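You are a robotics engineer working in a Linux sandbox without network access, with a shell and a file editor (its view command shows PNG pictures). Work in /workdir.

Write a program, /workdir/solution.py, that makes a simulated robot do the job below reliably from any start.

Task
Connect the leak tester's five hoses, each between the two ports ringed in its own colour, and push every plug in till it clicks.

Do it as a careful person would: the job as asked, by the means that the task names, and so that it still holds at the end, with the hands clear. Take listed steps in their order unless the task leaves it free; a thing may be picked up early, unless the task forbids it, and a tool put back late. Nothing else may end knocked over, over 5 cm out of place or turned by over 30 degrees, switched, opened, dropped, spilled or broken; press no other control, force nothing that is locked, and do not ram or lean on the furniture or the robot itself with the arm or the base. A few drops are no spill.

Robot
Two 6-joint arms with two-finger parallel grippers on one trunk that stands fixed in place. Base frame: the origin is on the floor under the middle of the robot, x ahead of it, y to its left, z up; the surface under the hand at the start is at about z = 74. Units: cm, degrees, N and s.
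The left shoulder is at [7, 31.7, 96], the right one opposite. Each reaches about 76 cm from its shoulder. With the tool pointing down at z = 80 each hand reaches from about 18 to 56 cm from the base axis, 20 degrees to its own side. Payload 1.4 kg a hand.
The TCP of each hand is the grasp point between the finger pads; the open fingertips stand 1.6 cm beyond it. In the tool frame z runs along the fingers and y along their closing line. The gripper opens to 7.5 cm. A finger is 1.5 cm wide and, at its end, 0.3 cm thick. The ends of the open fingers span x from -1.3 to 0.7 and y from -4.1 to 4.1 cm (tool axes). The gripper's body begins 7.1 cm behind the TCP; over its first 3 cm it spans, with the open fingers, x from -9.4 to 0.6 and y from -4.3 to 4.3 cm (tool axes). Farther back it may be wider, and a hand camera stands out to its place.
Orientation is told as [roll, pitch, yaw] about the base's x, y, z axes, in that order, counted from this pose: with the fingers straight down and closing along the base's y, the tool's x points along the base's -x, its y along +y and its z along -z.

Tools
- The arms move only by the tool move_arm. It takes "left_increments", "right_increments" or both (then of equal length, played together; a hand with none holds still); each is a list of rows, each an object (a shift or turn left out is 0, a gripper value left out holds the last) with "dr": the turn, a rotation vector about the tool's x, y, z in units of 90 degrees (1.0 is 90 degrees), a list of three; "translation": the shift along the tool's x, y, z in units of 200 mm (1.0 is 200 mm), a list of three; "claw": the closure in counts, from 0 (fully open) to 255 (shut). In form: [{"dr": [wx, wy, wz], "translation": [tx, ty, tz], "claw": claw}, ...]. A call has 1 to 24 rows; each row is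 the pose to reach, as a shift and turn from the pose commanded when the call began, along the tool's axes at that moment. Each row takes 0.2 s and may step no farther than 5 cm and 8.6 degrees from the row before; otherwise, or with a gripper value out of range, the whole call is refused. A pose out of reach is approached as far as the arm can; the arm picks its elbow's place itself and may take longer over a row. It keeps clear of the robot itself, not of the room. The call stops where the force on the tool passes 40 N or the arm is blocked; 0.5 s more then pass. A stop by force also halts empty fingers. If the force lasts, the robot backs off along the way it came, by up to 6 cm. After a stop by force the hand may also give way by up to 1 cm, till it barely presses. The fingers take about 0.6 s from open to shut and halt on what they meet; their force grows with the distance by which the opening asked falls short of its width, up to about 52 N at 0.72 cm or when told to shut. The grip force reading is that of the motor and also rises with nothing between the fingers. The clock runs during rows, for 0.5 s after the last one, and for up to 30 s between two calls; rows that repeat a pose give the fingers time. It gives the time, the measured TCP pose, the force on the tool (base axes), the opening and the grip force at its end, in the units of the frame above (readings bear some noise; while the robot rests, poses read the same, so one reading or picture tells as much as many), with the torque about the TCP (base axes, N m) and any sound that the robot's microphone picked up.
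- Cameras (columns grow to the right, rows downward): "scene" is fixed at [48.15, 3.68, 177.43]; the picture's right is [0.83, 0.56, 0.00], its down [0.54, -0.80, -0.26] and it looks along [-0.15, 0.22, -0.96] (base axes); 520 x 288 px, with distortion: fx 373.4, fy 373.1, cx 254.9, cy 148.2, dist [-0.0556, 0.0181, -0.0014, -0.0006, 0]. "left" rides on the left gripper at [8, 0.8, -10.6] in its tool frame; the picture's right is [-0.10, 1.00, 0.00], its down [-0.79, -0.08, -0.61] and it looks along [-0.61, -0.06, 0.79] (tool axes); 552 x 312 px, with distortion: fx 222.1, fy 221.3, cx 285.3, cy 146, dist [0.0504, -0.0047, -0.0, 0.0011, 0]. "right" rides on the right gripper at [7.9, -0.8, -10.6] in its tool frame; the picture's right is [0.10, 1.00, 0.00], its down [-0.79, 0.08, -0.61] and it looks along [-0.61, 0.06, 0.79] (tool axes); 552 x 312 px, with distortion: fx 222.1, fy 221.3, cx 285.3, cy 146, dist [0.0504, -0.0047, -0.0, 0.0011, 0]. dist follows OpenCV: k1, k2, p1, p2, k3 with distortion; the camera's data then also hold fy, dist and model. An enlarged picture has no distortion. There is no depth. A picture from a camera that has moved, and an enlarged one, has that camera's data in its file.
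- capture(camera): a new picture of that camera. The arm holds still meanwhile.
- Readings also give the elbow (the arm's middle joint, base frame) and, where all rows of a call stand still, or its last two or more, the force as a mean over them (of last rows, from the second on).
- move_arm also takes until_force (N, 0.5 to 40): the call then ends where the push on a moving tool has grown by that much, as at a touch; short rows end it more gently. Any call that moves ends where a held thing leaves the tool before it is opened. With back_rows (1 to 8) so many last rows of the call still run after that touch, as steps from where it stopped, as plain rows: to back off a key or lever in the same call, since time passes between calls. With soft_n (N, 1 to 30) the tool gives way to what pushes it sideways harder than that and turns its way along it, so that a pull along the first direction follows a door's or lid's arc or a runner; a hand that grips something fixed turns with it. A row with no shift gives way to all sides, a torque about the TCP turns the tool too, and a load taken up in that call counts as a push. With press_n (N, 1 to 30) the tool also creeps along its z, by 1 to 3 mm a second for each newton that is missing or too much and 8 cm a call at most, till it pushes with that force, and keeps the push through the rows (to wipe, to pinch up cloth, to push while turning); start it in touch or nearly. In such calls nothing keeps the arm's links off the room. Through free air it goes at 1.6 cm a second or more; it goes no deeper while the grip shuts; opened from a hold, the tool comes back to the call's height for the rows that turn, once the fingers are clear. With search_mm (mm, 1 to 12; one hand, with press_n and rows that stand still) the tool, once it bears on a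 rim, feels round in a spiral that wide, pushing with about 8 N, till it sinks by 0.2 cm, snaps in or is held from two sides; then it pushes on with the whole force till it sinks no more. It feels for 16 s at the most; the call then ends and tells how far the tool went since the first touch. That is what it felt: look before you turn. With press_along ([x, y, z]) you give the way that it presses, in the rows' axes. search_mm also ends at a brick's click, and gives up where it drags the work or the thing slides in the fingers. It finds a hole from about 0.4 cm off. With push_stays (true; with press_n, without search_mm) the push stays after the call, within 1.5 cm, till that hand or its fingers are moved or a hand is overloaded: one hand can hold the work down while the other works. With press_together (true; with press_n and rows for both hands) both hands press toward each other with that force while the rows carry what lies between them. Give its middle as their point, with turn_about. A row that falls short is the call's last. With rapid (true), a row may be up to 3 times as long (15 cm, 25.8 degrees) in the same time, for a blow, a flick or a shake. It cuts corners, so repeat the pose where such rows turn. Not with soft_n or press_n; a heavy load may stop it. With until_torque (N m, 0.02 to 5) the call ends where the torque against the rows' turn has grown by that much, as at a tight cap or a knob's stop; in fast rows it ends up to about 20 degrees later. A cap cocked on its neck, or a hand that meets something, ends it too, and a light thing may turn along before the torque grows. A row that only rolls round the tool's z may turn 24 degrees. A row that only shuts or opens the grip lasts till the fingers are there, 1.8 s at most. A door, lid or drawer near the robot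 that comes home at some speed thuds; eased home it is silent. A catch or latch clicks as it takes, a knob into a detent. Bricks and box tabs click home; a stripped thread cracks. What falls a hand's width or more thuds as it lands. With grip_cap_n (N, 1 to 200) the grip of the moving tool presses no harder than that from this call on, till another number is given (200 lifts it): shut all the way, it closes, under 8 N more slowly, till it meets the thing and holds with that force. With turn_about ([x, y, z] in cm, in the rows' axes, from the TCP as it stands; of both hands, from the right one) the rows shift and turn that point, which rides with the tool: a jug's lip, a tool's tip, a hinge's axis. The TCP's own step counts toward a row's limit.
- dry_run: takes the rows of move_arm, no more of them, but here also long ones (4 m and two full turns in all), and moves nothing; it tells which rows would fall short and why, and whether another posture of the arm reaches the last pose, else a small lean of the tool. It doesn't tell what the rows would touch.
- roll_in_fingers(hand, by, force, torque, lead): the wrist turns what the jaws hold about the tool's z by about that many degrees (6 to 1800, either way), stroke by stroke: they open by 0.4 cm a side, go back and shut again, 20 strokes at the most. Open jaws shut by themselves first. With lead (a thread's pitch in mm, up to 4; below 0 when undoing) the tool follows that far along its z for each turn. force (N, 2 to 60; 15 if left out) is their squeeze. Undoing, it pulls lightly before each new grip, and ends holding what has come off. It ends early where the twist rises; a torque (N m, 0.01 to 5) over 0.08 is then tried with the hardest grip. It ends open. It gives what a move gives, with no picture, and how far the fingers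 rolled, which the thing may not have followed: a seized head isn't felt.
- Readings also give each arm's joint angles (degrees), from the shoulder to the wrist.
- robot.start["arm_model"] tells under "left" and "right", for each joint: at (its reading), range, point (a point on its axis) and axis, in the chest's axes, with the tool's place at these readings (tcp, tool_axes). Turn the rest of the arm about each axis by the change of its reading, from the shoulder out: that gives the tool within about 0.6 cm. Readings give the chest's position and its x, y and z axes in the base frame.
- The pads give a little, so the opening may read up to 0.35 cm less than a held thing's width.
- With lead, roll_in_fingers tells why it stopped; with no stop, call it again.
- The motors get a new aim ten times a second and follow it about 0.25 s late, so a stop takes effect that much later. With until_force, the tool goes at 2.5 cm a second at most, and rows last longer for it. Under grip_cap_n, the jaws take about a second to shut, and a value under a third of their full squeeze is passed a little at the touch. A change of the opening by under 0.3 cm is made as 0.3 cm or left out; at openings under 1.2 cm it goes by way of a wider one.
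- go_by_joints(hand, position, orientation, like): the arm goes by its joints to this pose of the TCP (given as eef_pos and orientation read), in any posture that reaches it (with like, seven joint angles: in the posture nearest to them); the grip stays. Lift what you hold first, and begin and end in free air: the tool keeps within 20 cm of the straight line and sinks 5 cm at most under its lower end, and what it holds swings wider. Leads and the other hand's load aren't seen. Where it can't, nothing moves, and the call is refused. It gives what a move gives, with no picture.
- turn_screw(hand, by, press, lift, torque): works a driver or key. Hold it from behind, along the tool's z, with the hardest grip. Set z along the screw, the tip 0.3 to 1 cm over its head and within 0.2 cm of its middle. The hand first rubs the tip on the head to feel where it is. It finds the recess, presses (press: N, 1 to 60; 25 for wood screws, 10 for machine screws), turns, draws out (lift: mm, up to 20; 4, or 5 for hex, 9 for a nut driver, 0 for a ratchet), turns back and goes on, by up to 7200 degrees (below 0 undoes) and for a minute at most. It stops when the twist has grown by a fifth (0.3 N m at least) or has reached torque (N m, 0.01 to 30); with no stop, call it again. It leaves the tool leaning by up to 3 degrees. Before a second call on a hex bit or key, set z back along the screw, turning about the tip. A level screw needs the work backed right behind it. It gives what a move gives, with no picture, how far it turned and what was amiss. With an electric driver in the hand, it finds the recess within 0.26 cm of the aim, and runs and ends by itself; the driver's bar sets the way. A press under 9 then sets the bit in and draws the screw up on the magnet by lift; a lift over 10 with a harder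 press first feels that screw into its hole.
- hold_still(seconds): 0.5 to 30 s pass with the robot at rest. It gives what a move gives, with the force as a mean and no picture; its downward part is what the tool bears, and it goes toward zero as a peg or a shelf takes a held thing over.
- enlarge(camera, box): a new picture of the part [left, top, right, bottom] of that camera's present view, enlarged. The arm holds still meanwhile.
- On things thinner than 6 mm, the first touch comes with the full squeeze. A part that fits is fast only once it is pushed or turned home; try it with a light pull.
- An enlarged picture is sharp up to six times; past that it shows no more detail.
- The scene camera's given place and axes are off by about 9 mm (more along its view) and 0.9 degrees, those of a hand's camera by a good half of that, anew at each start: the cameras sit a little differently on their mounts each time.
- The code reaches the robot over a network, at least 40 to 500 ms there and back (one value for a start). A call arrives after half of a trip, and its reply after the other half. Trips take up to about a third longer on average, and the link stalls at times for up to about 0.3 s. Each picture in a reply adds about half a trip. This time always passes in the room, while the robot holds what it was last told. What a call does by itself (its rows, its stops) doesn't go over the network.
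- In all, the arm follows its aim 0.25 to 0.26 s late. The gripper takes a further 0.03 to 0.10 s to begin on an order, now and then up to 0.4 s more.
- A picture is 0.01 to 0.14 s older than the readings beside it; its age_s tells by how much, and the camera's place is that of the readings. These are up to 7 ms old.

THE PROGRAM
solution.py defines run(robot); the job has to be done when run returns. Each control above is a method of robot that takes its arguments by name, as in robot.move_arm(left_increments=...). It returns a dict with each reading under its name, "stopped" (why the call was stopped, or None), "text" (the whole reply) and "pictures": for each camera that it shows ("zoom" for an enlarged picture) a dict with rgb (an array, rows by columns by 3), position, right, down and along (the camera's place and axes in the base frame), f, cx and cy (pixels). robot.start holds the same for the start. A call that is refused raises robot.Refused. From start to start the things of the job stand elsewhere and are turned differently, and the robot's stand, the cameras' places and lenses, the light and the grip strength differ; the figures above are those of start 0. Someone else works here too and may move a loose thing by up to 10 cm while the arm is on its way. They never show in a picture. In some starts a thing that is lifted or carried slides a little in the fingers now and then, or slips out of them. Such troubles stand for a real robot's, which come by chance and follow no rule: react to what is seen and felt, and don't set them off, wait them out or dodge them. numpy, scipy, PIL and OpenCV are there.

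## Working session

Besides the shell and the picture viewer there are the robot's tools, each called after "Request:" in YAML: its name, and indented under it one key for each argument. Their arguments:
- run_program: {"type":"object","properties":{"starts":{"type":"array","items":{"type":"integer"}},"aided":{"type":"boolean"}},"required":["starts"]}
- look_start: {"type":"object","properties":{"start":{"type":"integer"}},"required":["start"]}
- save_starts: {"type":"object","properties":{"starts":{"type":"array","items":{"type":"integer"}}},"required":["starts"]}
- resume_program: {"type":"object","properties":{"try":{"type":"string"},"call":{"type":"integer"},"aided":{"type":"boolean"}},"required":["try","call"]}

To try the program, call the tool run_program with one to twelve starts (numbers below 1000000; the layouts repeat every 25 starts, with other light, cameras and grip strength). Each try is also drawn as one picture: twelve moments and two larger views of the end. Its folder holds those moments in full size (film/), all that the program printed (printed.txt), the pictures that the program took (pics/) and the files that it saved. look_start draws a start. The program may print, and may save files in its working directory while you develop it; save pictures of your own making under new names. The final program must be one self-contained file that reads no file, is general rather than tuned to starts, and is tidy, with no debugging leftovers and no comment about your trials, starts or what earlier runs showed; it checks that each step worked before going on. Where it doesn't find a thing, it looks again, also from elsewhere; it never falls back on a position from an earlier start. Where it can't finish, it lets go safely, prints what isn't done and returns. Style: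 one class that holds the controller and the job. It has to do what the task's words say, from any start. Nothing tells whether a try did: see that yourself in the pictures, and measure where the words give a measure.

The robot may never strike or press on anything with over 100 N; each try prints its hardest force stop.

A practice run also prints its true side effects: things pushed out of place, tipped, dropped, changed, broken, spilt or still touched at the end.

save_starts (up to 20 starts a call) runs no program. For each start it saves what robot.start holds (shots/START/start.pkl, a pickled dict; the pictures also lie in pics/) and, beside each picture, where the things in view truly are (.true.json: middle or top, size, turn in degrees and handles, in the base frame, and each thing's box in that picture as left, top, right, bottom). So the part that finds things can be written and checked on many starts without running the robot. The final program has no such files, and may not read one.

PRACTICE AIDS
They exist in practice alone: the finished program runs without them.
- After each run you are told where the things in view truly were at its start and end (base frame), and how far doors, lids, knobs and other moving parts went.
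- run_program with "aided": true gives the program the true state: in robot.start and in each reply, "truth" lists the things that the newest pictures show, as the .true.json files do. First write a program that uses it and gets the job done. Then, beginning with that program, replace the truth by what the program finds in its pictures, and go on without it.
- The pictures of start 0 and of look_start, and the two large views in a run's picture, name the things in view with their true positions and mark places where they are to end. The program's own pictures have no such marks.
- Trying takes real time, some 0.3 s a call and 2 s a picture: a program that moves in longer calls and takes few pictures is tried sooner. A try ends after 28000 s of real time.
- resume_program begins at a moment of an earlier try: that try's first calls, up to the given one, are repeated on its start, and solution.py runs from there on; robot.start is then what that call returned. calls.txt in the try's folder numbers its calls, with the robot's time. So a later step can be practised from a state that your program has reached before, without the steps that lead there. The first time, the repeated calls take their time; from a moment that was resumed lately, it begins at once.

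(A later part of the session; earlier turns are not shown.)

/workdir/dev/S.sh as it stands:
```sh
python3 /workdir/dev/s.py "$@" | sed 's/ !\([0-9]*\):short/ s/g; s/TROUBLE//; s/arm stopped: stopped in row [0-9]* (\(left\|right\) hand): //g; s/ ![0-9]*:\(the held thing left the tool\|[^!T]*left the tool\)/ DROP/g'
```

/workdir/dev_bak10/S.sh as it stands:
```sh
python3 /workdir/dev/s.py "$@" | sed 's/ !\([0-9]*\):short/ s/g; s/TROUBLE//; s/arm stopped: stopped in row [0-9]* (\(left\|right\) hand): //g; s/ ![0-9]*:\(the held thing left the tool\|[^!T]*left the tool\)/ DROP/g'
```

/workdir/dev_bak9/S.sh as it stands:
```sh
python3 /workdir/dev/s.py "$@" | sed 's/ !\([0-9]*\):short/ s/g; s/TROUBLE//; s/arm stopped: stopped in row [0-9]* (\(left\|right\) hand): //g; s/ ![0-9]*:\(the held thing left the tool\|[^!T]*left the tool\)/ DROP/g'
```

Request:
run_program:
  starts: [75,85,86,89,93,120,83,76,97,88,84,92]
  aided: true

```text
start 75: the program ran to its end; ended at 1140 s after 646 calls; force stops 0; side effects: none; picture: runs/038_start75/film.png
truly, at the start (base frame, cm): blue hose middle [53.2, 45.0, 74.5]; blue plug middle [54.7, 61.2, 74.7], turned -11.0 degrees; blue plug middle [53.2, 28.7, 74.7], turned -177.0 degrees; red hose middle [38.8, 46.3, 74.4]; red plug middle [35.3, 62.2, 74.7], turned 34.0 degrees; red plug middle [42.2, 30.4, 74.7], turned -169.0 degrees; white hose middle [54.0, 53.3, 74.4]; white plug middle [50.6, 69.3, 74.7], turned -170.0 degrees; white plug middle [58.1, 37.5, 74.7], turned 13.0 degrees; green hose middle [39.0, 8.9, 74.4]; green plug middle [45.1, 24.1, 74.7], turned -21.0 degrees; green plug middle [33.0, -6.2, 74.7], turned -18.0 degrees; yellow hose middle [60.9, 25.2, 74.4]; yellow plug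 middle [65.1, 41.0, 74.7], turned -15.0 degrees; yellow plug middle [56.7, 9.4, 74.7], turned 165.0 degrees; leak tester middle [26.7, 34.2, 76.9], turned -91.0 degrees
truly, at the end (base frame, cm): blue hose middle [26.7, 26.2, 88.9]; blue plug middle [22.1, 29.5, 79.7], turned -111.0 degrees; blue plug middle [29.7, 22.6, 80.7], turned -166.0 degrees; red hose middle [22.3, 48.2, 85.9]; red plug middle [21.5, 50.5, 79.7], turned -115.0 degrees; red plug middle [29.2, 43.7, 80.7], turned 37.0 degrees; white hose middle [23.8, 30.2, 85.2]; white plug middle [22.2, 22.5, 79.7], turned 133.0 degrees; white plug middle [29.4, 36.7, 80.7], turned -169.0 degrees; green hose middle [23.3, 44.3, 85.2]; green plug middle [29.1, 50.7, 80.7], turned 10.0 degrees; green plug middle [21.9, 36.5, 79.7], turned -64.0 degrees; yellow hose middle [25.5, 37.0, 88.4]; yellow plug middle [29.5, 29.7, 80.7], turned -17.0 degrees; yellow plug middle [21.7, 43.5, 79.8], turned 81.0 degrees; segment middle [30.8, -24.2, 86.7], turned -90.0 degrees
All ten plugs have clicked home.

start 85: the program ran to its end; ended at 1042 s after 744 calls; force stops 0; side effects: none; picture: runs/038_start85/film.png
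truly, at the start (base frame, cm): blue hose middle [44.1, 55.1, 74.4]; blue plug middle [45.1, 71.3, 74.7], turned -3.0 degrees; blue plug middle [43.0, 38.8, 74.7], turned 176.0 degrees; red hose middle [48.5, 52.7, 74.4]; red plug middle [48.4, 69.0, 74.7], turned 0.0 degrees; red plug middle [48.3, 36.4, 74.7], turned 178.0 degrees; white hose middle [57.4, 47.8, 74.4]; white plug middle [53.1, 63.6, 74.7], turned 16.0 degrees; white plug middle [61.7, 32.1, 74.7], turned -169.0 degrees; green hose middle [53.8, 18.2, 74.4]; green plug middle [54.8, 34.5, 74.7], turned 179.0 degrees; green plug middle [52.8, 2.0, 74.7], turned -1.0 degrees; yellow hose middle [55.9, 18.0, 74.6]; yellow plug middle [48.7, 32.4, 74.7], turned 35.0 degrees; yellow plug middle [58.5, 2.2, 74.7], turned -177.0 degrees; leak tester middle [27.6, 38.2, 76.8], turned -87.0 degrees
truly, at the end (base frame, cm): blue hose middle [24.6, 26.4, 85.2]; blue plug middle [31.3, 26.0, 80.7], turned -8.0 degrees; blue plug middle [23.6, 32.7, 79.7], turned 48.0 degrees; red hose middle [26.0, 50.0, 88.8]; red plug middle [23.0, 53.8, 79.7], turned -130.0 degrees; red plug middle [30.6, 47.0, 80.7], turned 165.0 degrees; white hose middle [28.7, 32.7, 87.9]; white plug middle [23.8, 25.8, 79.7], turned 140.0 degrees; white plug middle [30.9, 40.0, 80.7], turned -168.0 degrees; green hose middle [28.6, 46.6, 87.9]; green plug middle [30.5, 54.0, 80.7], turned -3.0 degrees; green plug middle [23.4, 39.8, 79.7], turned -41.0 degrees; yellow hose middle [24.2, 39.4, 85.6]; yellow plug middle [31.1, 33.0, 80.8], turned 33.0 degrees; yellow plug middle [23.2, 46.8, 79.8], turned 62.0 degrees; hand nut middle [30.8, -24.2, 90.9], turned -90.0 degrees
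Setback: the blue plug was missed
All ten plugs have clicked home.

start 86: the program ran to its end; ended at 2209 s after 1556 calls; force stops 3, the hardest at 40 N; side effects: none; picture: runs/038_start86/film.png
truly, at the start (base frame, cm): blue hose middle [60.0, -6.2, 74.4]; blue plug middle [60.0, 10.1, 74.7], turned 0.0 degrees; blue plug middle [60.0, -22.5, 74.7], turned 180.0 degrees; red hose middle [63.4, -5.3, 74.4]; red plug middle [63.1, 11.0, 74.7], turned 2.0 degrees; red plug middle [63.7, -21.6, 74.7], turned -179.0 degrees; white hose middle [71.8, -9.6, 74.4]; white plug middle [71.9, 6.7, 74.7], turned 0.0 degrees; white plug middle [71.8, -25.9, 74.7], turned 176.0 degrees; green hose middle [56.3, -45.3, 74.4]; green plug middle [60.8, -29.7, 74.7], turned -15.0 degrees; green plug middle [51.8, -61.0, 74.7], turned 164.0 degrees; yellow hose middle [60.7, -53.3, 74.4]; yellow plug middle [65.3, -37.6, 74.7], turned -16.0 degrees; yellow plug middle [56.0, -68.9, 74.7], turned 163.0 degrees; leak tester middle [43.4, -28.6, 76.9], turned -83.0 degrees
truly, at the end (base frame, cm): blue hose middle [49.2, -49.7, 76.6]; blue plug middle [49.4, -39.7, 76.5], turned -64.0 degrees; blue plug middle [55.2, -47.5, 74.7], turned 38.0 degrees; red hose middle [35.1, -19.1, 88.4]; red plug middle [32.0, -15.9, 79.7], turned -134.0 degrees; red plug middle [39.5, -23.0, 80.7], turned -167.0 degrees; white hose middle [37.8, -37.0, 86.4]; white plug middle [31.9, -44.0, 79.7], turned 154.0 degrees; white plug middle [39.5, -30.0, 80.7], turned -168.0 degrees; green hose middle [37.2, -22.7, 87.6]; green plug middle [39.5, -16.0, 80.7], turned 15.0 degrees; green plug middle [31.9, -29.9, 79.7], turned -62.0 degrees; yellow hose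 middle [37.6, -30.1, 85.6]; yellow plug middle [39.4, -37.1, 80.7], turned -7.0 degrees; yellow plug middle [32.0, -22.9, 79.7], turned 28.0 degrees; leak tester middle [40.9, -31.8, 76.8], turned -90.0 degrees
Setback: the arm stopped: stopped in row 2 (right hand): the arm was blocked; the commanded pose is now the measured one
Setback: the arm stopped: stopped in row 2 (right hand): the arm was blocked; the commanded pose is now the measured one
Setback: the arm stopped: stopped in row 1 (right hand): the held thing left the tool; the commanded pose is now the measured one
Setback: the arm stopped: stopped in row 2 (right hand): the arm was blocked; the commanded pose is now the measured one
Setback: the blue plug did not click
Setback: the red plug was missed
Setback: the blue plug was lost from sight
Setback: the blue plug does not show in the fingers
Setback: the blue plug was missed
Setback: something keeps the hand off the blue plug
Setback: the blue plug was missed
Setback: something keeps the hand off the blue plug
Setback: the blue plug is out of reach
Setback: no loose plug in sight: blue
Not done: the blue plug at the block, the blue plug at the manifold

start 89: the program ran to its end; ended at 856 s after 595 calls; force stops 1, the hardest at 40 N; side effects: none; picture: runs/038_start89/film.png
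truly, at the start (base frame, cm): blue hose middle [58.5, 49.7, 74.4]; blue plug middle [57.9, 65.9, 74.7], turned 3.0 degrees; blue plug middle [59.1, 33.4, 74.7], turned -178.0 degrees; red hose middle [65.4, 39.8, 74.4]; red plug middle [62.4, 55.8, 74.7], turned 11.0 degrees; red plug middle [68.4, 23.8, 74.7], turned -170.0 degrees; white hose middle [71.2, 48.1, 74.4]; white plug middle [68.3, 64.1, 74.7], turned 11.0 degrees; white plug middle [74.1, 32.0, 74.7], turned -174.0 degrees; green hose middle [57.3, 9.5, 74.4]; green plug middle [56.4, 25.8, 74.7], turned 4.0 degrees; green plug middle [58.3, -6.8, 74.7], turned 179.0 degrees; yellow hose middle [60.0, 2.5, 74.4]; yellow plug middle [58.9, 18.7, 74.7], turned 4.0 degrees; yellow plug middle [60.9, -13.8, 74.7], turned -177.0 degrees; hand nut middle [45.8, -29.2, 90.9], turned -90.0 degrees
truly, at the end (base frame, cm): blue hose middle [29.6, 23.8, 86.4]; blue plug middle [28.3, 30.0, 79.7], turned -112.0 degrees; blue plug middle [35.7, 23.0, 80.7], turned -167.0 degrees; red hose middle [32.8, 47.9, 88.9]; red plug middle [28.2, 51.0, 79.7], turned -138.0 degrees; red plug middle [35.7, 44.0, 80.7], turned -170.0 degrees; white hose middle [33.5, 30.0, 87.6]; white plug middle [28.2, 23.1, 79.7], turned 158.0 degrees; white plug middle [35.7, 37.0, 80.7], turned -170.0 degrees; green hose middle [29.4, 44.6, 85.0]; green plug middle [35.7, 51.0, 80.7], turned -13.0 degrees; green plug middle [28.2, 37.0, 79.7], turned -67.0 degrees; yellow hose middle [34.0, 36.5, 86.4]; yellow plug middle [35.7, 30.0, 80.7], turned -56.0 degrees; yellow plug middle [28.2, 44.0, 79.7], turned 89.0 degrees; leak tester middle [37.2, 35.2, 76.8], turned -90.0 degrees
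Setback: the white hose was missed
Setback: the white hose was missed
All ten plugs have clicked home.

start 93: the program ran to its end; ended at 1017 s after 625 calls; force stops 0; side effects: none; picture: runs/038_start93/film.png
truly, at the start (base frame, cm): blue hose middle [60.0, -6.2, 74.4]; blue plug middle [60.0, 10.1, 74.7], turned 0.0 degrees; blue plug middle [60.0, -22.5, 74.7], turned 180.0 degrees; red hose middle [63.4, -7.4, 74.4]; red plug middle [63.4, 8.9, 74.7], turned 0.0 degrees; red plug middle [63.4, -23.7, 74.7], turned 180.0 degrees; white hose middle [68.9, -11.6, 74.4]; white plug middle [69.3, 4.7, 74.7], turned -1.0 degrees; white plug middle [68.4, -27.9, 74.7], turned 174.0 degrees; green hose middle [56.4, -45.9, 74.4]; green plug middle [61.2, -30.3, 74.7], turned -17.0 degrees; green plug middle [51.6, -61.5, 74.7], turned 159.0 degrees; yellow hose middle [71.2, -39.2, 74.4]; yellow plug middle [74.8, -23.3, 74.7], turned -13.0 degrees; yellow plug middle [67.6, -55.1, 74.7], turned 167.0 degrees; leak tester middle [43.7, -28.6, 76.8], turned -93.0 degrees
truly, at the end (base frame, cm): blue hose middle [33.7, -37.0, 89.0]; blue plug middle [30.5, -33.5, 79.7], turned 156.0 degrees; blue plug middle [37.9, -40.6, 80.7], turned -106.0 degrees; red hose middle [34.4, -16.4, 89.0]; red plug middle [30.5, -12.6, 79.7], turned -137.0 degrees; red plug middle [37.9, -19.6, 80.7], turned -169.0 degrees; white hose middle [35.7, -33.6, 86.3]; white plug middle [30.5, -40.6, 79.7], turned 158.0 degrees; white plug middle [38.0, -26.5, 80.7], turned -175.0 degrees; green hose middle [32.2, -18.9, 85.1]; green plug middle [38.0, -12.5, 80.7], turned -15.0 degrees; green plug middle [30.4, -26.6, 79.7], turned -44.0 degrees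; yellow hose middle [36.3, -26.7, 87.4]; yellow plug middle [38.0, -33.6, 80.7], turned -32.0 degrees; yellow plug middle [30.5, -19.6, 79.7], turned 47.0 degrees; plunger middle [50.8, 47.3, 80.7], turned -90.0 degrees
All ten plugs have clicked home.

start 120: the program ran to its end; ended at 1343 s after 946 calls; force stops 4, the hardest at 40 N; side effects: none; picture: runs/038_start120/film.png
truly, at the start (base frame, cm): blue hose middle [55.0, -8.6, 74.4]; blue plug middle [55.4, 7.7, 74.7], turned -1.0 degrees; blue plug middle [54.6, -24.9, 74.7], turned 178.0 degrees; red hose middle [62.8, -6.6, 74.4]; red plug middle [63.6, 9.7, 74.7], turned -3.0 degrees; red plug middle [61.9, -22.8, 74.7], turned 177.0 degrees; white hose middle [75.8, -16.7, 74.4]; white plug middle [74.0, -0.5, 74.7], turned 7.0 degrees; white plug middle [77.7, -32.9, 74.7], turned -178.0 degrees; green hose middle [57.3, -51.9, 74.4]; green plug middle [58.7, -35.7, 74.7], turned -4.0 degrees; green plug middle [55.8, -68.1, 74.7], turned 171.0 degrees; yellow hose middle [62.5, -50.7, 74.4]; yellow plug middle [64.4, -34.5, 74.7], turned -7.0 degrees; yellow plug middle [60.5, -66.9, 74.7], turned 173.0 degrees; plunger middle [50.8, 37.3, 80.7], turned -50.0 degrees
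truly, at the end (base frame, cm): blue hose middle [30.0, -36.6, 88.3]; blue plug middle [26.9, -33.6, 79.7], turned -113.0 degrees; blue plug middle [34.5, -40.5, 80.7], turned -168.0 degrees; red hose middle [27.5, -17.5, 84.4]; red plug middle [26.6, -12.6, 79.7], turned -99.0 degrees; red plug middle [34.2, -19.5, 80.7], turned -168.0 degrees; white hose middle [78.7, -16.8, 74.4]; white plug middle [75.0, -0.9, 74.7], turned 175.0 degrees; white plug middle [81.9, -32.7, 74.7], turned 15.0 degrees; green hose middle [27.9, -18.9, 86.7]; green plug middle [34.1, -12.5, 80.7], turned 14.0 degrees; green plug middle [26.8, -26.6, 79.7], turned -65.0 degrees; yellow hose middle [31.5, -26.5, 87.5]; yellow plug middle [34.4, -33.5, 80.7], turned -118.0 degrees; yellow plug middle [26.7, -19.6, 79.7], turned 180.0 degrees; leak tester middle [35.9, -28.3, 76.8], turned -89.0 degrees
Setback: the white hose was missed
Setback: the white hose has moved
Setback: the white hose has moved
Setback: the white hose was missed
Setback: the arm stopped: stopped in row 2 (right hand): the force on the tool passed its limit at 40 N (the readings are from after the stop); the commanded pose is now the measured one
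Setback: the arm stopped: stopped in row 1 (right hand): the held thing left the tool; the commanded pose is now the measured one
Setback: the green plug was missed
Setback: the arm stopped: stopped in row 1 (right hand): the arm was blocked (hand on something outside); the commanded pose is now the measured one
Setback: the white hose has moved
Setback: the arm stopped: stopped in row 4 (right hand): the force on the tool passed its limit at 40 N (the readings are from after the stop); the commanded pose is now the measured one
Setback: the arm stopped: stopped in row 3 (right hand): the force on the tool passed its limit at 40 N (the readings are from after the stop); the commanded pose is now the measured one
Setback: the white hose was missed
Setback: the arm stopped: stopped in row 1 (right hand): the force on the tool passed its limit at 40 N (the readings are from after the stop); the commanded pose is now the measured one
Setback: the white hose was missed
Setback: the white hose was missed
Setback: the white hose was missed
Not done: the white plug at the block, the white plug at the manifold

start 83: the program ran to its end; ended at 984 s after 643 calls; force stops 0; side effects: none; picture: runs/038_start83/film.png
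truly, at the start (base frame, cm): blue hose middle [60.0, -6.2, 74.4]; blue plug middle [60.0, 10.1, 74.7], turned 0.0 degrees; blue plug middle [60.0, -22.5, 74.7], turned 180.0 degrees; red hose middle [63.4, -7.4, 74.4]; red plug middle [63.4, 8.9, 74.7], turned 0.0 degrees; red plug middle [63.4, -23.7, 74.7], turned 180.0 degrees; white hose middle [72.3, -24.1, 74.8]; white plug middle [77.4, -8.8, 74.7], turned -12.0 degrees; white plug middle [64.3, -38.2, 74.7], turned 146.0 degrees; green hose middle [54.4, -46.8, 74.4]; green plug middle [57.4, -30.8, 74.7], turned -11.0 degrees; green plug middle [51.2, -62.8, 74.7], turned 169.0 degrees; yellow hose middle [73.5, -37.5, 74.4]; yellow plug middle [72.6, -21.3, 74.7], turned 7.0 degrees; yellow plug middle [72.3, -53.7, 74.7], turned 171.0 degrees; leak tester middle [42.6, -28.1, 76.9], turned -90.0 degrees
truly, at the end (base frame, cm): blue hose middle [30.2, -39.3, 86.6]; blue plug middle [29.4, -33.2, 79.7], turned 22.0 degrees; blue plug middle [36.7, -40.3, 80.8], turned 34.0 degrees; red hose middle [33.6, -15.6, 89.0]; red plug middle [29.8, -12.2, 79.7], turned -138.0 degrees; red plug middle [37.2, -19.3, 80.7], turned -170.0 degrees; white hose middle [34.5, -33.6, 88.0]; white plug middle [37.0, -26.3, 80.7], turned -12.0 degrees; white plug middle [29.3, -40.1, 79.7], turned -44.0 degrees; green hose middle [31.1, -18.5, 84.8]; green plug middle [37.3, -12.3, 80.7], turned 9.0 degrees; green plug middle [29.5, -26.2, 79.7], turned -86.0 degrees; yellow hose middle [34.3, -26.2, 87.3]; yellow plug middle [36.9, -33.4, 80.7], turned -6.0 degrees; yellow plug middle [29.7, -19.1, 79.7], turned 43.0 degrees; plunger middle [50.8, 47.3, 80.7], turned -90.0 degrees
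Setback: the yellow hose was missed
Setback: the green plug was missed
All ten plugs have clicked home.

start 76: the program ran to its end; ended at 1101 s after 742 calls; force stops 0; side effects: none; picture: runs/038_start76/film.png
truly, at the start (base frame, cm): blue hose middle [52.9, 56.0, 74.4]; blue plug middle [52.9, 72.3, 74.7], turned 1.0 degrees; blue plug middle [52.9, 39.7, 74.7], turned 179.0 degrees; red hose middle [50.3, 45.6, 74.4]; red plug middle [47.6, 61.7, 74.7], turned 9.0 degrees; red plug middle [52.9, 29.5, 74.7], turned -170.0 degrees; white hose middle [62.8, 55.8, 74.4]; white plug middle [61.7, 72.1, 74.7], turned 4.0 degrees; white plug middle [63.8, 39.6, 74.7], turned 180.0 degrees; green hose middle [52.6, 6.8, 74.4]; green plug middle [57.5, 22.3, 74.7], turned -17.0 degrees; green plug middle [47.8, -8.8, 74.7], turned 159.0 degrees; yellow hose middle [68.2, 21.5, 74.4]; yellow plug middle [72.0, 37.4, 74.7], turned -14.0 degrees; yellow plug middle [64.3, 5.7, 74.7], turned 166.0 degrees; worn segment middle [34.8, -12.2, 75.4], turned -55.0 degrees
truly, at the end (base frame, cm): blue hose middle [25.8, 21.2, 85.6]; blue plug middle [25.1, 26.9, 79.7], turned -135.0 degrees; blue plug middle [32.9, 20.2, 80.7], turned -162.0 degrees; red hose middle [29.2, 44.8, 88.8]; red plug middle [24.3, 48.0, 79.7], turned -102.0 degrees; red plug middle [32.0, 41.2, 80.7], turned 172.0 degrees; white hose middle [30.2, 27.3, 87.9]; white plug middle [32.3, 34.3, 80.7], turned -168.0 degrees; green hose middle [25.9, 41.6, 85.6]; green plug middle [31.8, 48.3, 80.7], turned -11.0 degrees; green plug middle [24.8, 33.9, 79.7], turned -64.0 degrees; yellow hose middle [29.2, 34.1, 88.3]; yellow plug middle [32.6, 27.3, 80.7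], turned -5.0 degrees; yellow plug middle [24.6, 40.9, 79.8], turned 29.0 degrees; leak tester middle [33.9, 32.5, 76.8], turned -88.0 degrees; segment middle [40.8, -24.2, 86.7], turned -90.0 degrees
Setback: the yellow hose was missed
Setback: the blue plug was missed
All ten plugs have clicked home.

start 97: the program ran to its end; ended at 895 s after 553 calls; force stops 0; side effects: none; picture: runs/038_start97/film.png
truly, at the start (base frame, cm): blue hose middle [40.5, 54.7, 74.4]; blue plug middle [37.7, 70.8, 74.7], turned 10.0 degrees; blue plug middle [43.1, 38.7, 74.7], turned -171.0 degrees; red hose middle [50.6, 44.0, 74.4]; red plug middle [47.3, 60.0, 74.7], turned 12.0 degrees; red plug middle [53.9, 28.1, 74.7], turned -169.0 degrees; white hose middle [57.0, 51.8, 74.4]; white plug middle [56.1, 68.1, 74.7], turned 4.0 degrees; white plug middle [57.9, 35.5, 74.7], turned 179.0 degrees; green hose middle [40.9, 8.4, 74.4]; green plug middle [44.5, 24.3, 74.7], turned -12.0 degrees; green plug middle [37.3, -7.5, 74.7], turned 163.0 degrees; yellow hose middle [46.5, 19.7, 74.4]; yellow plug middle [49.8, 35.6, 74.7], turned -11.0 degrees; yellow plug middle [43.2, 3.7, 74.7], turned 168.0 degrees; worn segment middle [24.8, -12.2, 75.4], turned -55.0 degrees
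truly, at the end (base frame, cm): blue hose middle [26.1, 23.5, 88.8]; red hose middle [28.5, 45.3, 88.4]; red plug middle [22.7, 48.3, 79.7], turned -114.0 degrees; red plug middle [30.3, 41.3, 80.7], turned -168.0 degrees; white hose middle [28.3, 27.5, 85.7]; white plug middle [23.2, 20.2, 79.7], turned 138.0 degrees; white plug middle [30.4, 34.5, 80.7], turned -175.0 degrees; green hose middle [28.2, 41.4, 86.3]; green plug middle [30.2, 48.4, 80.7], turned -11.0 degrees; green plug middle [22.9, 34.2, 79.7], turned -45.0 degrees; yellow hose middle [24.8, 33.3, 84.9]; yellow plug middle [30.6, 27.4, 80.7], turned -118.0 degrees; yellow plug middle [22.8, 41.2, 79.7], turned -170.0 degrees; hand nut middle [30.8, -24.2, 90.9], turned -90.0 degrees; end collar middle [30.8, -24.2, 88.9], turned -90.0 degrees; segment middle [30.8, -24.2, 86.7], turned -90.0 degrees
All ten plugs have clicked home.

start 88: the program ran to its end; ended at 849 s after 528 calls; force stops 0; side effects: none; picture: runs/038_start88/film.png
truly, at the start (base frame, cm): blue hose middle [50.5, 40.6, 74.4]; blue plug middle [50.8, 56.8, 74.7], turned -1.0 degrees; blue plug middle [50.2, 24.2, 74.7], turned 178.0 degrees; red hose middle [63.3, 47.8, 74.4]; red plug middle [57.8, 63.2, 74.7], turned 20.0 degrees; red plug middle [68.8, 32.5, 74.7], turned -161.0 degrees; white hose middle [68.7, 43.6, 74.4]; white plug middle [63.8, 59.2, 74.7], turned 18.0 degrees; white plug middle [73.6, 28.1, 74.7], turned -167.0 degrees; green hose middle [50.5, 0.8, 74.4]; green plug middle [54.6, 16.6, 74.7], turned -14.0 degrees; green plug middle [46.3, -15.0, 74.7], turned 161.0 degrees; yellow hose middle [64.9, 12.8, 74.4]; yellow plug middle [64.3, 29.1, 74.7], turned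 2.0 degrees; yellow plug middle [65.5, -3.5, 74.7], turned -178.0 degrees; worn segment middle [34.8, -17.2, 75.4], turned -55.0 degrees
truly, at the end (base frame, cm): blue hose middle [26.3, 25.8, 85.5]; blue plug middle [25.5, 31.5, 79.7], turned -113.0 degrees; red hose middle [28.5, 48.6, 88.9]; red plug middle [32.9, 45.5, 80.7], turned -11.0 degrees; red plug middle [25.4, 52.5, 79.7], turned 23.0 degrees; white hose middle [30.2, 31.3, 88.2]; white plug middle [33.0, 38.5, 80.7], turned -11.0 degrees; green hose middle [30.6, 45.2, 88.1]; green plug middle [32.9, 52.5, 80.7], turned -11.0 degrees; green plug middle [25.5, 38.5, 79.7], turned -67.0 degrees; yellow hose middle [26.6, 37.9, 85.6]; yellow plug middle [33.0, 31.5, 80.7], turned -89.0 degrees; yellow plug middle [25.4, 45.5, 79.7], turned 134.0 degrees; hand nut middle [40.8, -29.2, 90.9], turned -90.0 degrees; end collar middle [40.8, -29.2, 88.9], turned -90.0 degrees; leak tester middle [34.5, 36.7, 76.8], turned -90.0 degrees
All ten plugs have clicked home.

start 84: the program ran to its end; ended at 944 s after 681 calls; force stops 0; side effects: none; picture: runs/038_start84/film.png
truly, at the start (base frame, cm): blue hose middle [54.3, 55.4, 74.4]; blue plug middle [54.3, 71.7, 74.7], turned 0.0 degrees; blue plug middle [54.2, 39.1, 74.7], turned 179.0 degrees; red hose middle [59.4, 39.5, 75.2]; red plug middle [50.6, 52.6, 75.8], turned 71.0 degrees; red plug middle [63.9, 24.1, 74.8], turned -152.0 degrees; white hose middle [63.6, 53.8, 74.7]; white plug middle [64.9, 70.0, 74.7], turned -6.0 degrees; white plug middle [61.5, 37.6, 74.7], turned 174.0 degrees; green hose middle [54.4, 15.9, 74.4]; green plug middle [55.7, 32.2, 74.7], turned -4.0 degrees; green plug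 middle [53.2, -0.3, 74.7], turned 171.0 degrees; yellow hose middle [58.9, 13.3, 74.4]; yellow plug middle [60.4, 29.5, 74.7], turned -5.0 degrees; yellow plug middle [57.3, -3.0, 74.7], turned 174.0 degrees; hand nut middle [40.8, -24.2, 90.9], turned -90.0 degrees
truly, at the end (base frame, cm): blue hose middle [25.9, 30.8, 85.3]; blue plug middle [25.4, 36.5, 79.7], turned -133.0 degrees; blue plug middle [33.1, 29.7, 80.7], turned -165.0 degrees; red hose middle [30.0, 54.8, 88.6]; red plug middle [32.4, 50.7, 80.7], turned 14.0 degrees; red plug middle [24.8, 57.5, 79.7], turned 23.0 degrees; white hose middle [30.5, 36.5, 87.9]; white plug middle [25.6, 29.5, 79.7], turned 138.0 degrees; white plug middle [32.7, 43.7, 80.7], turned -168.0 degrees; green hose middle [26.4, 51.1, 85.4]; green plug middle [32.2, 57.7, 80.7], turned 10.0 degrees; green plug middle [25.1, 43.4, 79.7], turned -66.0 degrees; yellow hose middle [29.1, 43.6, 88.4]; yellow plug middle [32.8, 36.7, 80.9], turned -6.0 degrees; yellow plug middle [24.9, 50.4, 79.7], turned 26.0 degrees; leak tester middle [34.2, 42.0, 76.8], turned -88.0 degrees
All ten plugs have clicked home.

start 92: the program ran to its end; ended at 866 s after 611 calls; force stops 0; side effects: none; picture: runs/038_start92/film.png
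truly, at the start (base frame, cm): blue hose middle [45.0, 58.8, 74.4]; blue plug middle [45.0, 75.1, 74.7], turned 0.0 degrees; blue plug middle [45.0, 42.5, 74.7], turned 180.0 degrees; red hose middle [58.2, 45.9, 75.1]; red plug middle [50.5, 60.2, 74.7], turned -155.0 degrees; red plug middle [67.5, 32.6, 74.8], turned 5.0 degrees; white hose middle [57.3, 49.5, 74.4]; white plug middle [61.1, 65.3, 74.7], turned -10.0 degrees; white plug middle [51.6, 34.3, 74.7], turned 156.0 degrees; green hose middle [56.3, 25.8, 74.4]; green plug middle [60.9, 41.5, 74.7], turned 164.0 degrees; green plug middle [52.3, 10.0, 74.7], turned -15.0 degrees; yellow hose middle [50.0, 17.9, 74.4]; yellow plug middle [49.8, 34.2, 74.7], turned 1.0 degrees; yellow plug middle [50.1, 1.6, 74.7], turned -180.0 degrees; leak tester middle [26.6, 38.1, 76.8], turned -84.0 degrees
truly, at the end (base frame, cm): blue hose middle [23.0, 27.2, 84.9]; blue plug middle [22.2, 32.9, 79.7], turned -109.0 degrees; blue plug middle [30.0, 26.3, 80.7], turned 174.0 degrees; red hose middle [23.1, 50.8, 88.4]; red plug middle [28.9, 47.3, 80.7], turned 127.0 degrees; red plug middle [21.1, 53.9, 79.7], turned -87.0 degrees; white hose middle [27.3, 32.9, 87.9]; white plug middle [29.2, 40.3, 80.7], turned 170.0 degrees; green hose middle [26.7, 47.0, 87.9]; green plug middle [28.5, 54.3, 80.7], turned 14.0 degrees; green plug middle [21.7, 40.0, 79.7], turned -58.0 degrees; yellow hose middle [24.7, 39.3, 84.4]; yellow plug middle [29.6, 33.3, 80.7], turned 3.0 degrees; yellow plug middle [21.4, 46.9, 79.7], turned 47.0 degrees; leak tester middle [30.9, 38.6, 76.8], turned -87.0 degrees; hand nut middle [30.8, -19.2, 90.9], turned -90.0 degrees
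Setback: something keeps the hand off the yellow plug
All ten plugs have clicked home.
```

```bash
cd /workdir; cp -r dev dev_bak11; sh dev/S.sh '038_start86' | cut -c1-420
```

```text
#### 038_start86 !43:the arm was blocked T43:a !47:rce on the tool passed its limit at 40 N hooked [-0.6, -0.7, -0.7] back(0.2,-0.1,1.5) follow(-0.1,-0.8,-0.3) !74:the arm was blocked T74:a !78:rce on the tool passed its limit at 40 N hooked [0.0, -0.5, -0.1] back(0.2,-0.2,1.5) DROP T91:h back(0.3,0.1,1.6) follow(-0.0,-0.8,-0.4) !119:the arm was blocked T119:a !123:rce on the tool passed its limit at 40 N hooked [-1.
161(0) Y[35,-6 h67 d-3] φ59 C0.5 C C φ-6~ φ16 OK21
209(1) Y[33,-11 h-8 d23] c4 F F φ-4~ φ-3 X31(-0.0,0.1,-1.1) g0.5 x g-0.6 φ-9 F F φ-5~ φ-1 X31(-0.0,0.2,-1.7) g1.2 φ-10 F0.5 F0.5 F F F φ-2~ φ-2~ OK26
316(2) B[29,9 h-92 d0] c6 φ77 C0.4 C C φ-1~ φ15~ ring(0.6,-0.2,-0.0) x x x x x x x φ15~ ring(0.7,0.0,0.0) x g0.3 x x x x x x φ14~ ring(0.7,0.0,0.0) x x x x x x x φ17~ x x x x x x x φ18? ring(0.7,0.0,0.1) x x x x x x x φ19? ring(0.6,0.0,0.0) x X31(0.3,0.4,-3.0) g1.1 φ17? T623:blue did not click laid out [ 25.84 -13.68 -1.3 ]
633(2) R[34,11 h-89 d0] hov1.5(-0.9,0.5) c4 rg-0.7 φ67 C C φ14 φ14 OK21
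695(3) R[29,11 h-2 d46] c6 T743:red was missed
748(3) R[31,12 h1 d34] c5 F F0.5 F F φ-0 φ3~ x g-0.6 OK21
816(4) W[27,9 h-127 d1] rg-0.6 φ57~ C0.6 C C φ-14? F F φ49? C C φ2? φ-6~ x g-0.6 OK21
903(5) W[32,3 h-18 d32] c5 F F0.6 F0.5 F φ3? φ6~ OK21
950(6) T967:blue was lost from sight
972(6) B[24,-14 h20 d34] pinch blue [ 24.36 -15.85 -4.2 ] 0 aside -0.26 [-0.02 0.05 -0.38] shift [ 5.3 -0.35 0. ] pinched 0.62 dragged [-1.64 0.3 -1.91]
1007(6) B[26,-13 h102 d0] c6 φ76~ C0.6 C C φ18~ φ19 ring(0.7,-0.1,0.1) OK21
1067(7) B[32,-8 h-8 d21] hov1.5(-0.9,-0.3) F F φ-3? φ-8? φ-5? φ-2~ F F φ-1~ φ1~ X31(-0.2,0.1,-1.5) g1.0 φ-11~ φ-6? T1130:blue does not show in fingers
1138(7) B[22,-10 h-60 d43] hov1.5(-0.6,-0.0) c7 T1153:blue was missed
1158(7) B[23,-13 h-65 d35] hov1.5(0.6,-0.5) back(-0.1,-0.1,1.6) at(0.1,-0.3,-3.4) T1178:something keeps hand off blue plug
1184(7) B[23,-12 h56 d56] hov0.7(0.9,-0.1) at(-0.7,-1.5,-0.3) T1220:blue was missed
1225(7) B[22,-15 h21 d45] c8 back(-0.2,-0.5,1.3) at(-0.0,0.1,-3.2) T1242:something keeps hand off blue plug
1248(7) anew blue (1, 0) unplug 8 [0.07 0.12 0.33] set() !1260:heard: pop unplug 14 [ 0.69 -0.58 2.49] {'pop'} φ7 ring(0.6,-0.2,0.1) x g0.6 OK21
1288(7) B[19,-9 h-75 d25] T1295:blue is out of reach
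1300(7) T1317:no loose in sight: blue
1324(7) anew blue (1, 0) back(0.4,-0.2,0.0) unplug 8 [0.05 0.02 0.37] {'snap'} !1335:heard: pop unplug 14 [ 1.02 -0.54 2.97] {'pop'} laid out [ 25.87 -14.2 -1.14]
1341(6) G[27,-3 h57 d0] hov1.5(-0.6,-0.0) c3 φ84 C C φ8? φ5? φ5~ φ26~ X26(-1.0,-0.2,-1.0) x OK21
1409(7) G[30,15 h-40 d5] F0.9 F0.7 F0.4 F F φ39~ φ44 ring(0.8,-0.4,-0.2) s s X31(0.1,0.1,-0.6) g0.6 x g-0.4 φ38 ring(0.8,-0.2,-0.1) x g0.3 x g0.5 φ33 ring(0.9,-0.4,-0.2) s s s X31(-0.2,0.1,-0.7) g0.6 back(-0.5,0.2,-0.2) x back(-0.8,0.3,-0.3) x back(-1.0,0.4,-0.4) x back(-1.2,0.4,-0.4) x back(-1.4,0.5,-0.5) x back(-1.5,0.5,-0.5) x φ36 ring(0.7,-0.4,-0.2) OK21 END 8 2208.9
```

```bash
cd /workdir; sh dev/S.sh '038_start120' | cut -c1-420; cat dev/S.sh; cat dev/l.py; cat tmp/t32.py
```

```text
#### 038_start120 follow(-2.4,-0.6,5.6) follow(-1.6,0.5,-4.3) wall 0.55 84.9 -3 strays [(68, 'white')] pinch white [47.71 16.72 -4.2 ] 40 aside -1.38 [-0.82 -0.22 1.09] shift [-7.44 -4.11 0. ] pinched 0.0 T84:white hose was missed strays [(69, 'white')] T93:white hose has moved strays [(69, 'white')] T110:white hose has moved strays [(68, 'white')] pinch white [51.28 -3.98 -4.2 ] 45 aside 0.04 [ 0.55 -0.1 1.22] shift
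144(0) B[28,2 h-91 d0] at(0.0,0.2,0.5) φ65 C C φ18 φ18 ring(0.7,-0.2,-0.1) OK21
188(1) B[33,-13 h-4 d22] at(0.6,0.2,0.4) F F0.5 F0.4 F φ6 φ6 OK21
235(2) G[29,-9 h95 d0] at(0.2,0.7,-0.6) DROP T252:h
257(2) G[29,-9 h98 d0] hov1.4(1.1,-0.1) T273:green was missed
278(2) R[36,4 h-95 d0] rg-0.6 φ66 C C φ13 φ13 OK21
342(3) R[32,10 h-3 d29] F F φ3 φ5 X31(-0.3,-0.2,-1.4) g0.8 φ-2 x g-0.8 φ-2 OK21
416(4) Y[31,-7 h90 d0] hov1.3(0.6,-0.6) at(0.3,-0.1,0.8) !442: was blocked (hand on something outside) T442:a laid out [ 29.02 -26.35 -1.04]
450(4) G[28,-8 h98 d0] hov1.0(0.5,-0.1) at(-0.0,-0.7,1.3) φ66 C C φ7 φ5~ !509:the tool changed by as much as was asked OK21 hooked [-0.3, 0.5, -1.3] !512:the tool changed by as much as was asked hooked [0.6, 0.0, -1.6]
517(5) G[33,13 h-8 d25] F F φ9 φ10 OK26
562(6) Y[34,-28 h-103 d-2] hov1.5(-0.3,0.6) c6 φ77 C C φ7 φ7 OK21
610(7) Y[30,-6 h-7 d40] c4 F0.5 F F φ7 φ7 OK21
653(8) W[56,-5 h-100 d-14] T678:white hose has moved
685(8) W[55,-6 h-47 d18] !722:rce on the tool passed its limit at 40 N T722:f
727(8) W[48,26 h100 d4] !754:rce on the tool passed its limit at 40 N T754:f
759(8) W[48,26 h101 d2] pinch white [50.26 15.58 -4.2 ] 50 aside -0.82 [0.04 0.1 0.37] shift [-8.69 -4.95 0. ] pinched 0.0 T794:white hose was missed
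798(8) W[51,-1 h-78 d1] back(-0.6,-0.2,-1.2) pinch white [52.8 6.44 -4.2 ] 50 aside 0.52 [-0.58 -0.14 0.15] shift [-10. 0.05 0. ] !829:rce on the tool passed its limit at 40 N T829:f
834(8) W[50,-1 h139 d-19] pinch white [52.15 10.73 -4.2 ] 50 aside -0.04 [0.04 0.05 0.31] shift [-10. 0.05 0. ] pinched 0.0 T865:white hose was missed
869(8) W[50,-2 h139 d-22] back(-1.3,-0.5,-1.6) pinch white [53.08 5.75 -4.2 ] 50 aside 0.65 [-0.96 0.02 0.09] shift [-10. 0.05 0. ] pinched 0.0 T903:white hose was missed
907(8) W[51,-2 h-146 d-32] pinch white [52.27 9.56 -4.2 ] 50 aside -0.25 [-0.08 -0.18 0.42] shift [-10. 0.05 0. ] pinched 0.0 T941:white hose was missed END 8 1343.3
python3 /workdir/dev/s.py "$@" | sed 's/ !\([0-9]*\):short/ s/g; s/TROUBLE//; s/arm stopped: stopped in row [0-9]* (\(left\|right\) hand): //g; s/ ![0-9]*:\(the held thing left the tool\|[^!T]*left the tool\)/ DROP/g'
import sys,re,glob
for a in sys.argv[2:]:
    st,r=a.split(':'); lo,hi=[int(x) for x in r.split('-')]; n=0; print('##',a)
    for l in open(glob.glob('/workdir/runs/%s_start%s/log.txt'%(sys.argv[1],st))[0]):
        m=re.match(r'  \. (\d+)',l)
        if m: n=int(m[1])
        if lo<=n<=hi and not l.startswith(('  . err','  . pic','  . side')):
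            l=re.sub(r' t [\d.]+ w \d+| q \[.*?\]|; the comm.*','',l.strip()); print(re.sub(r'\s+',' ',l).replace('[ ','[').replace(' ]',']')[:170])
exec(open('/workdir/dev/load.py').read())
ims=[]
for a in sys.argv[3:]:
    s,tags,r=a.split(':'); lo,hi=map(int,r.split('-'))
    for v in load(sys.argv[1]+'_start'+s):
        if v.tag in tags.split(',') and lo<=v.n<=hi:
            im=np.uint8(255*(v.rgb/255)**.8);cv2.putText(im,'%s %d %s'%(s,v.n,v.tag),(3,20),0,.8,(255,0,255),2,cv2.LINE_AA);ims.append(im)
sheet(ims[:20],4,s=float(sys.argv[2]))
```

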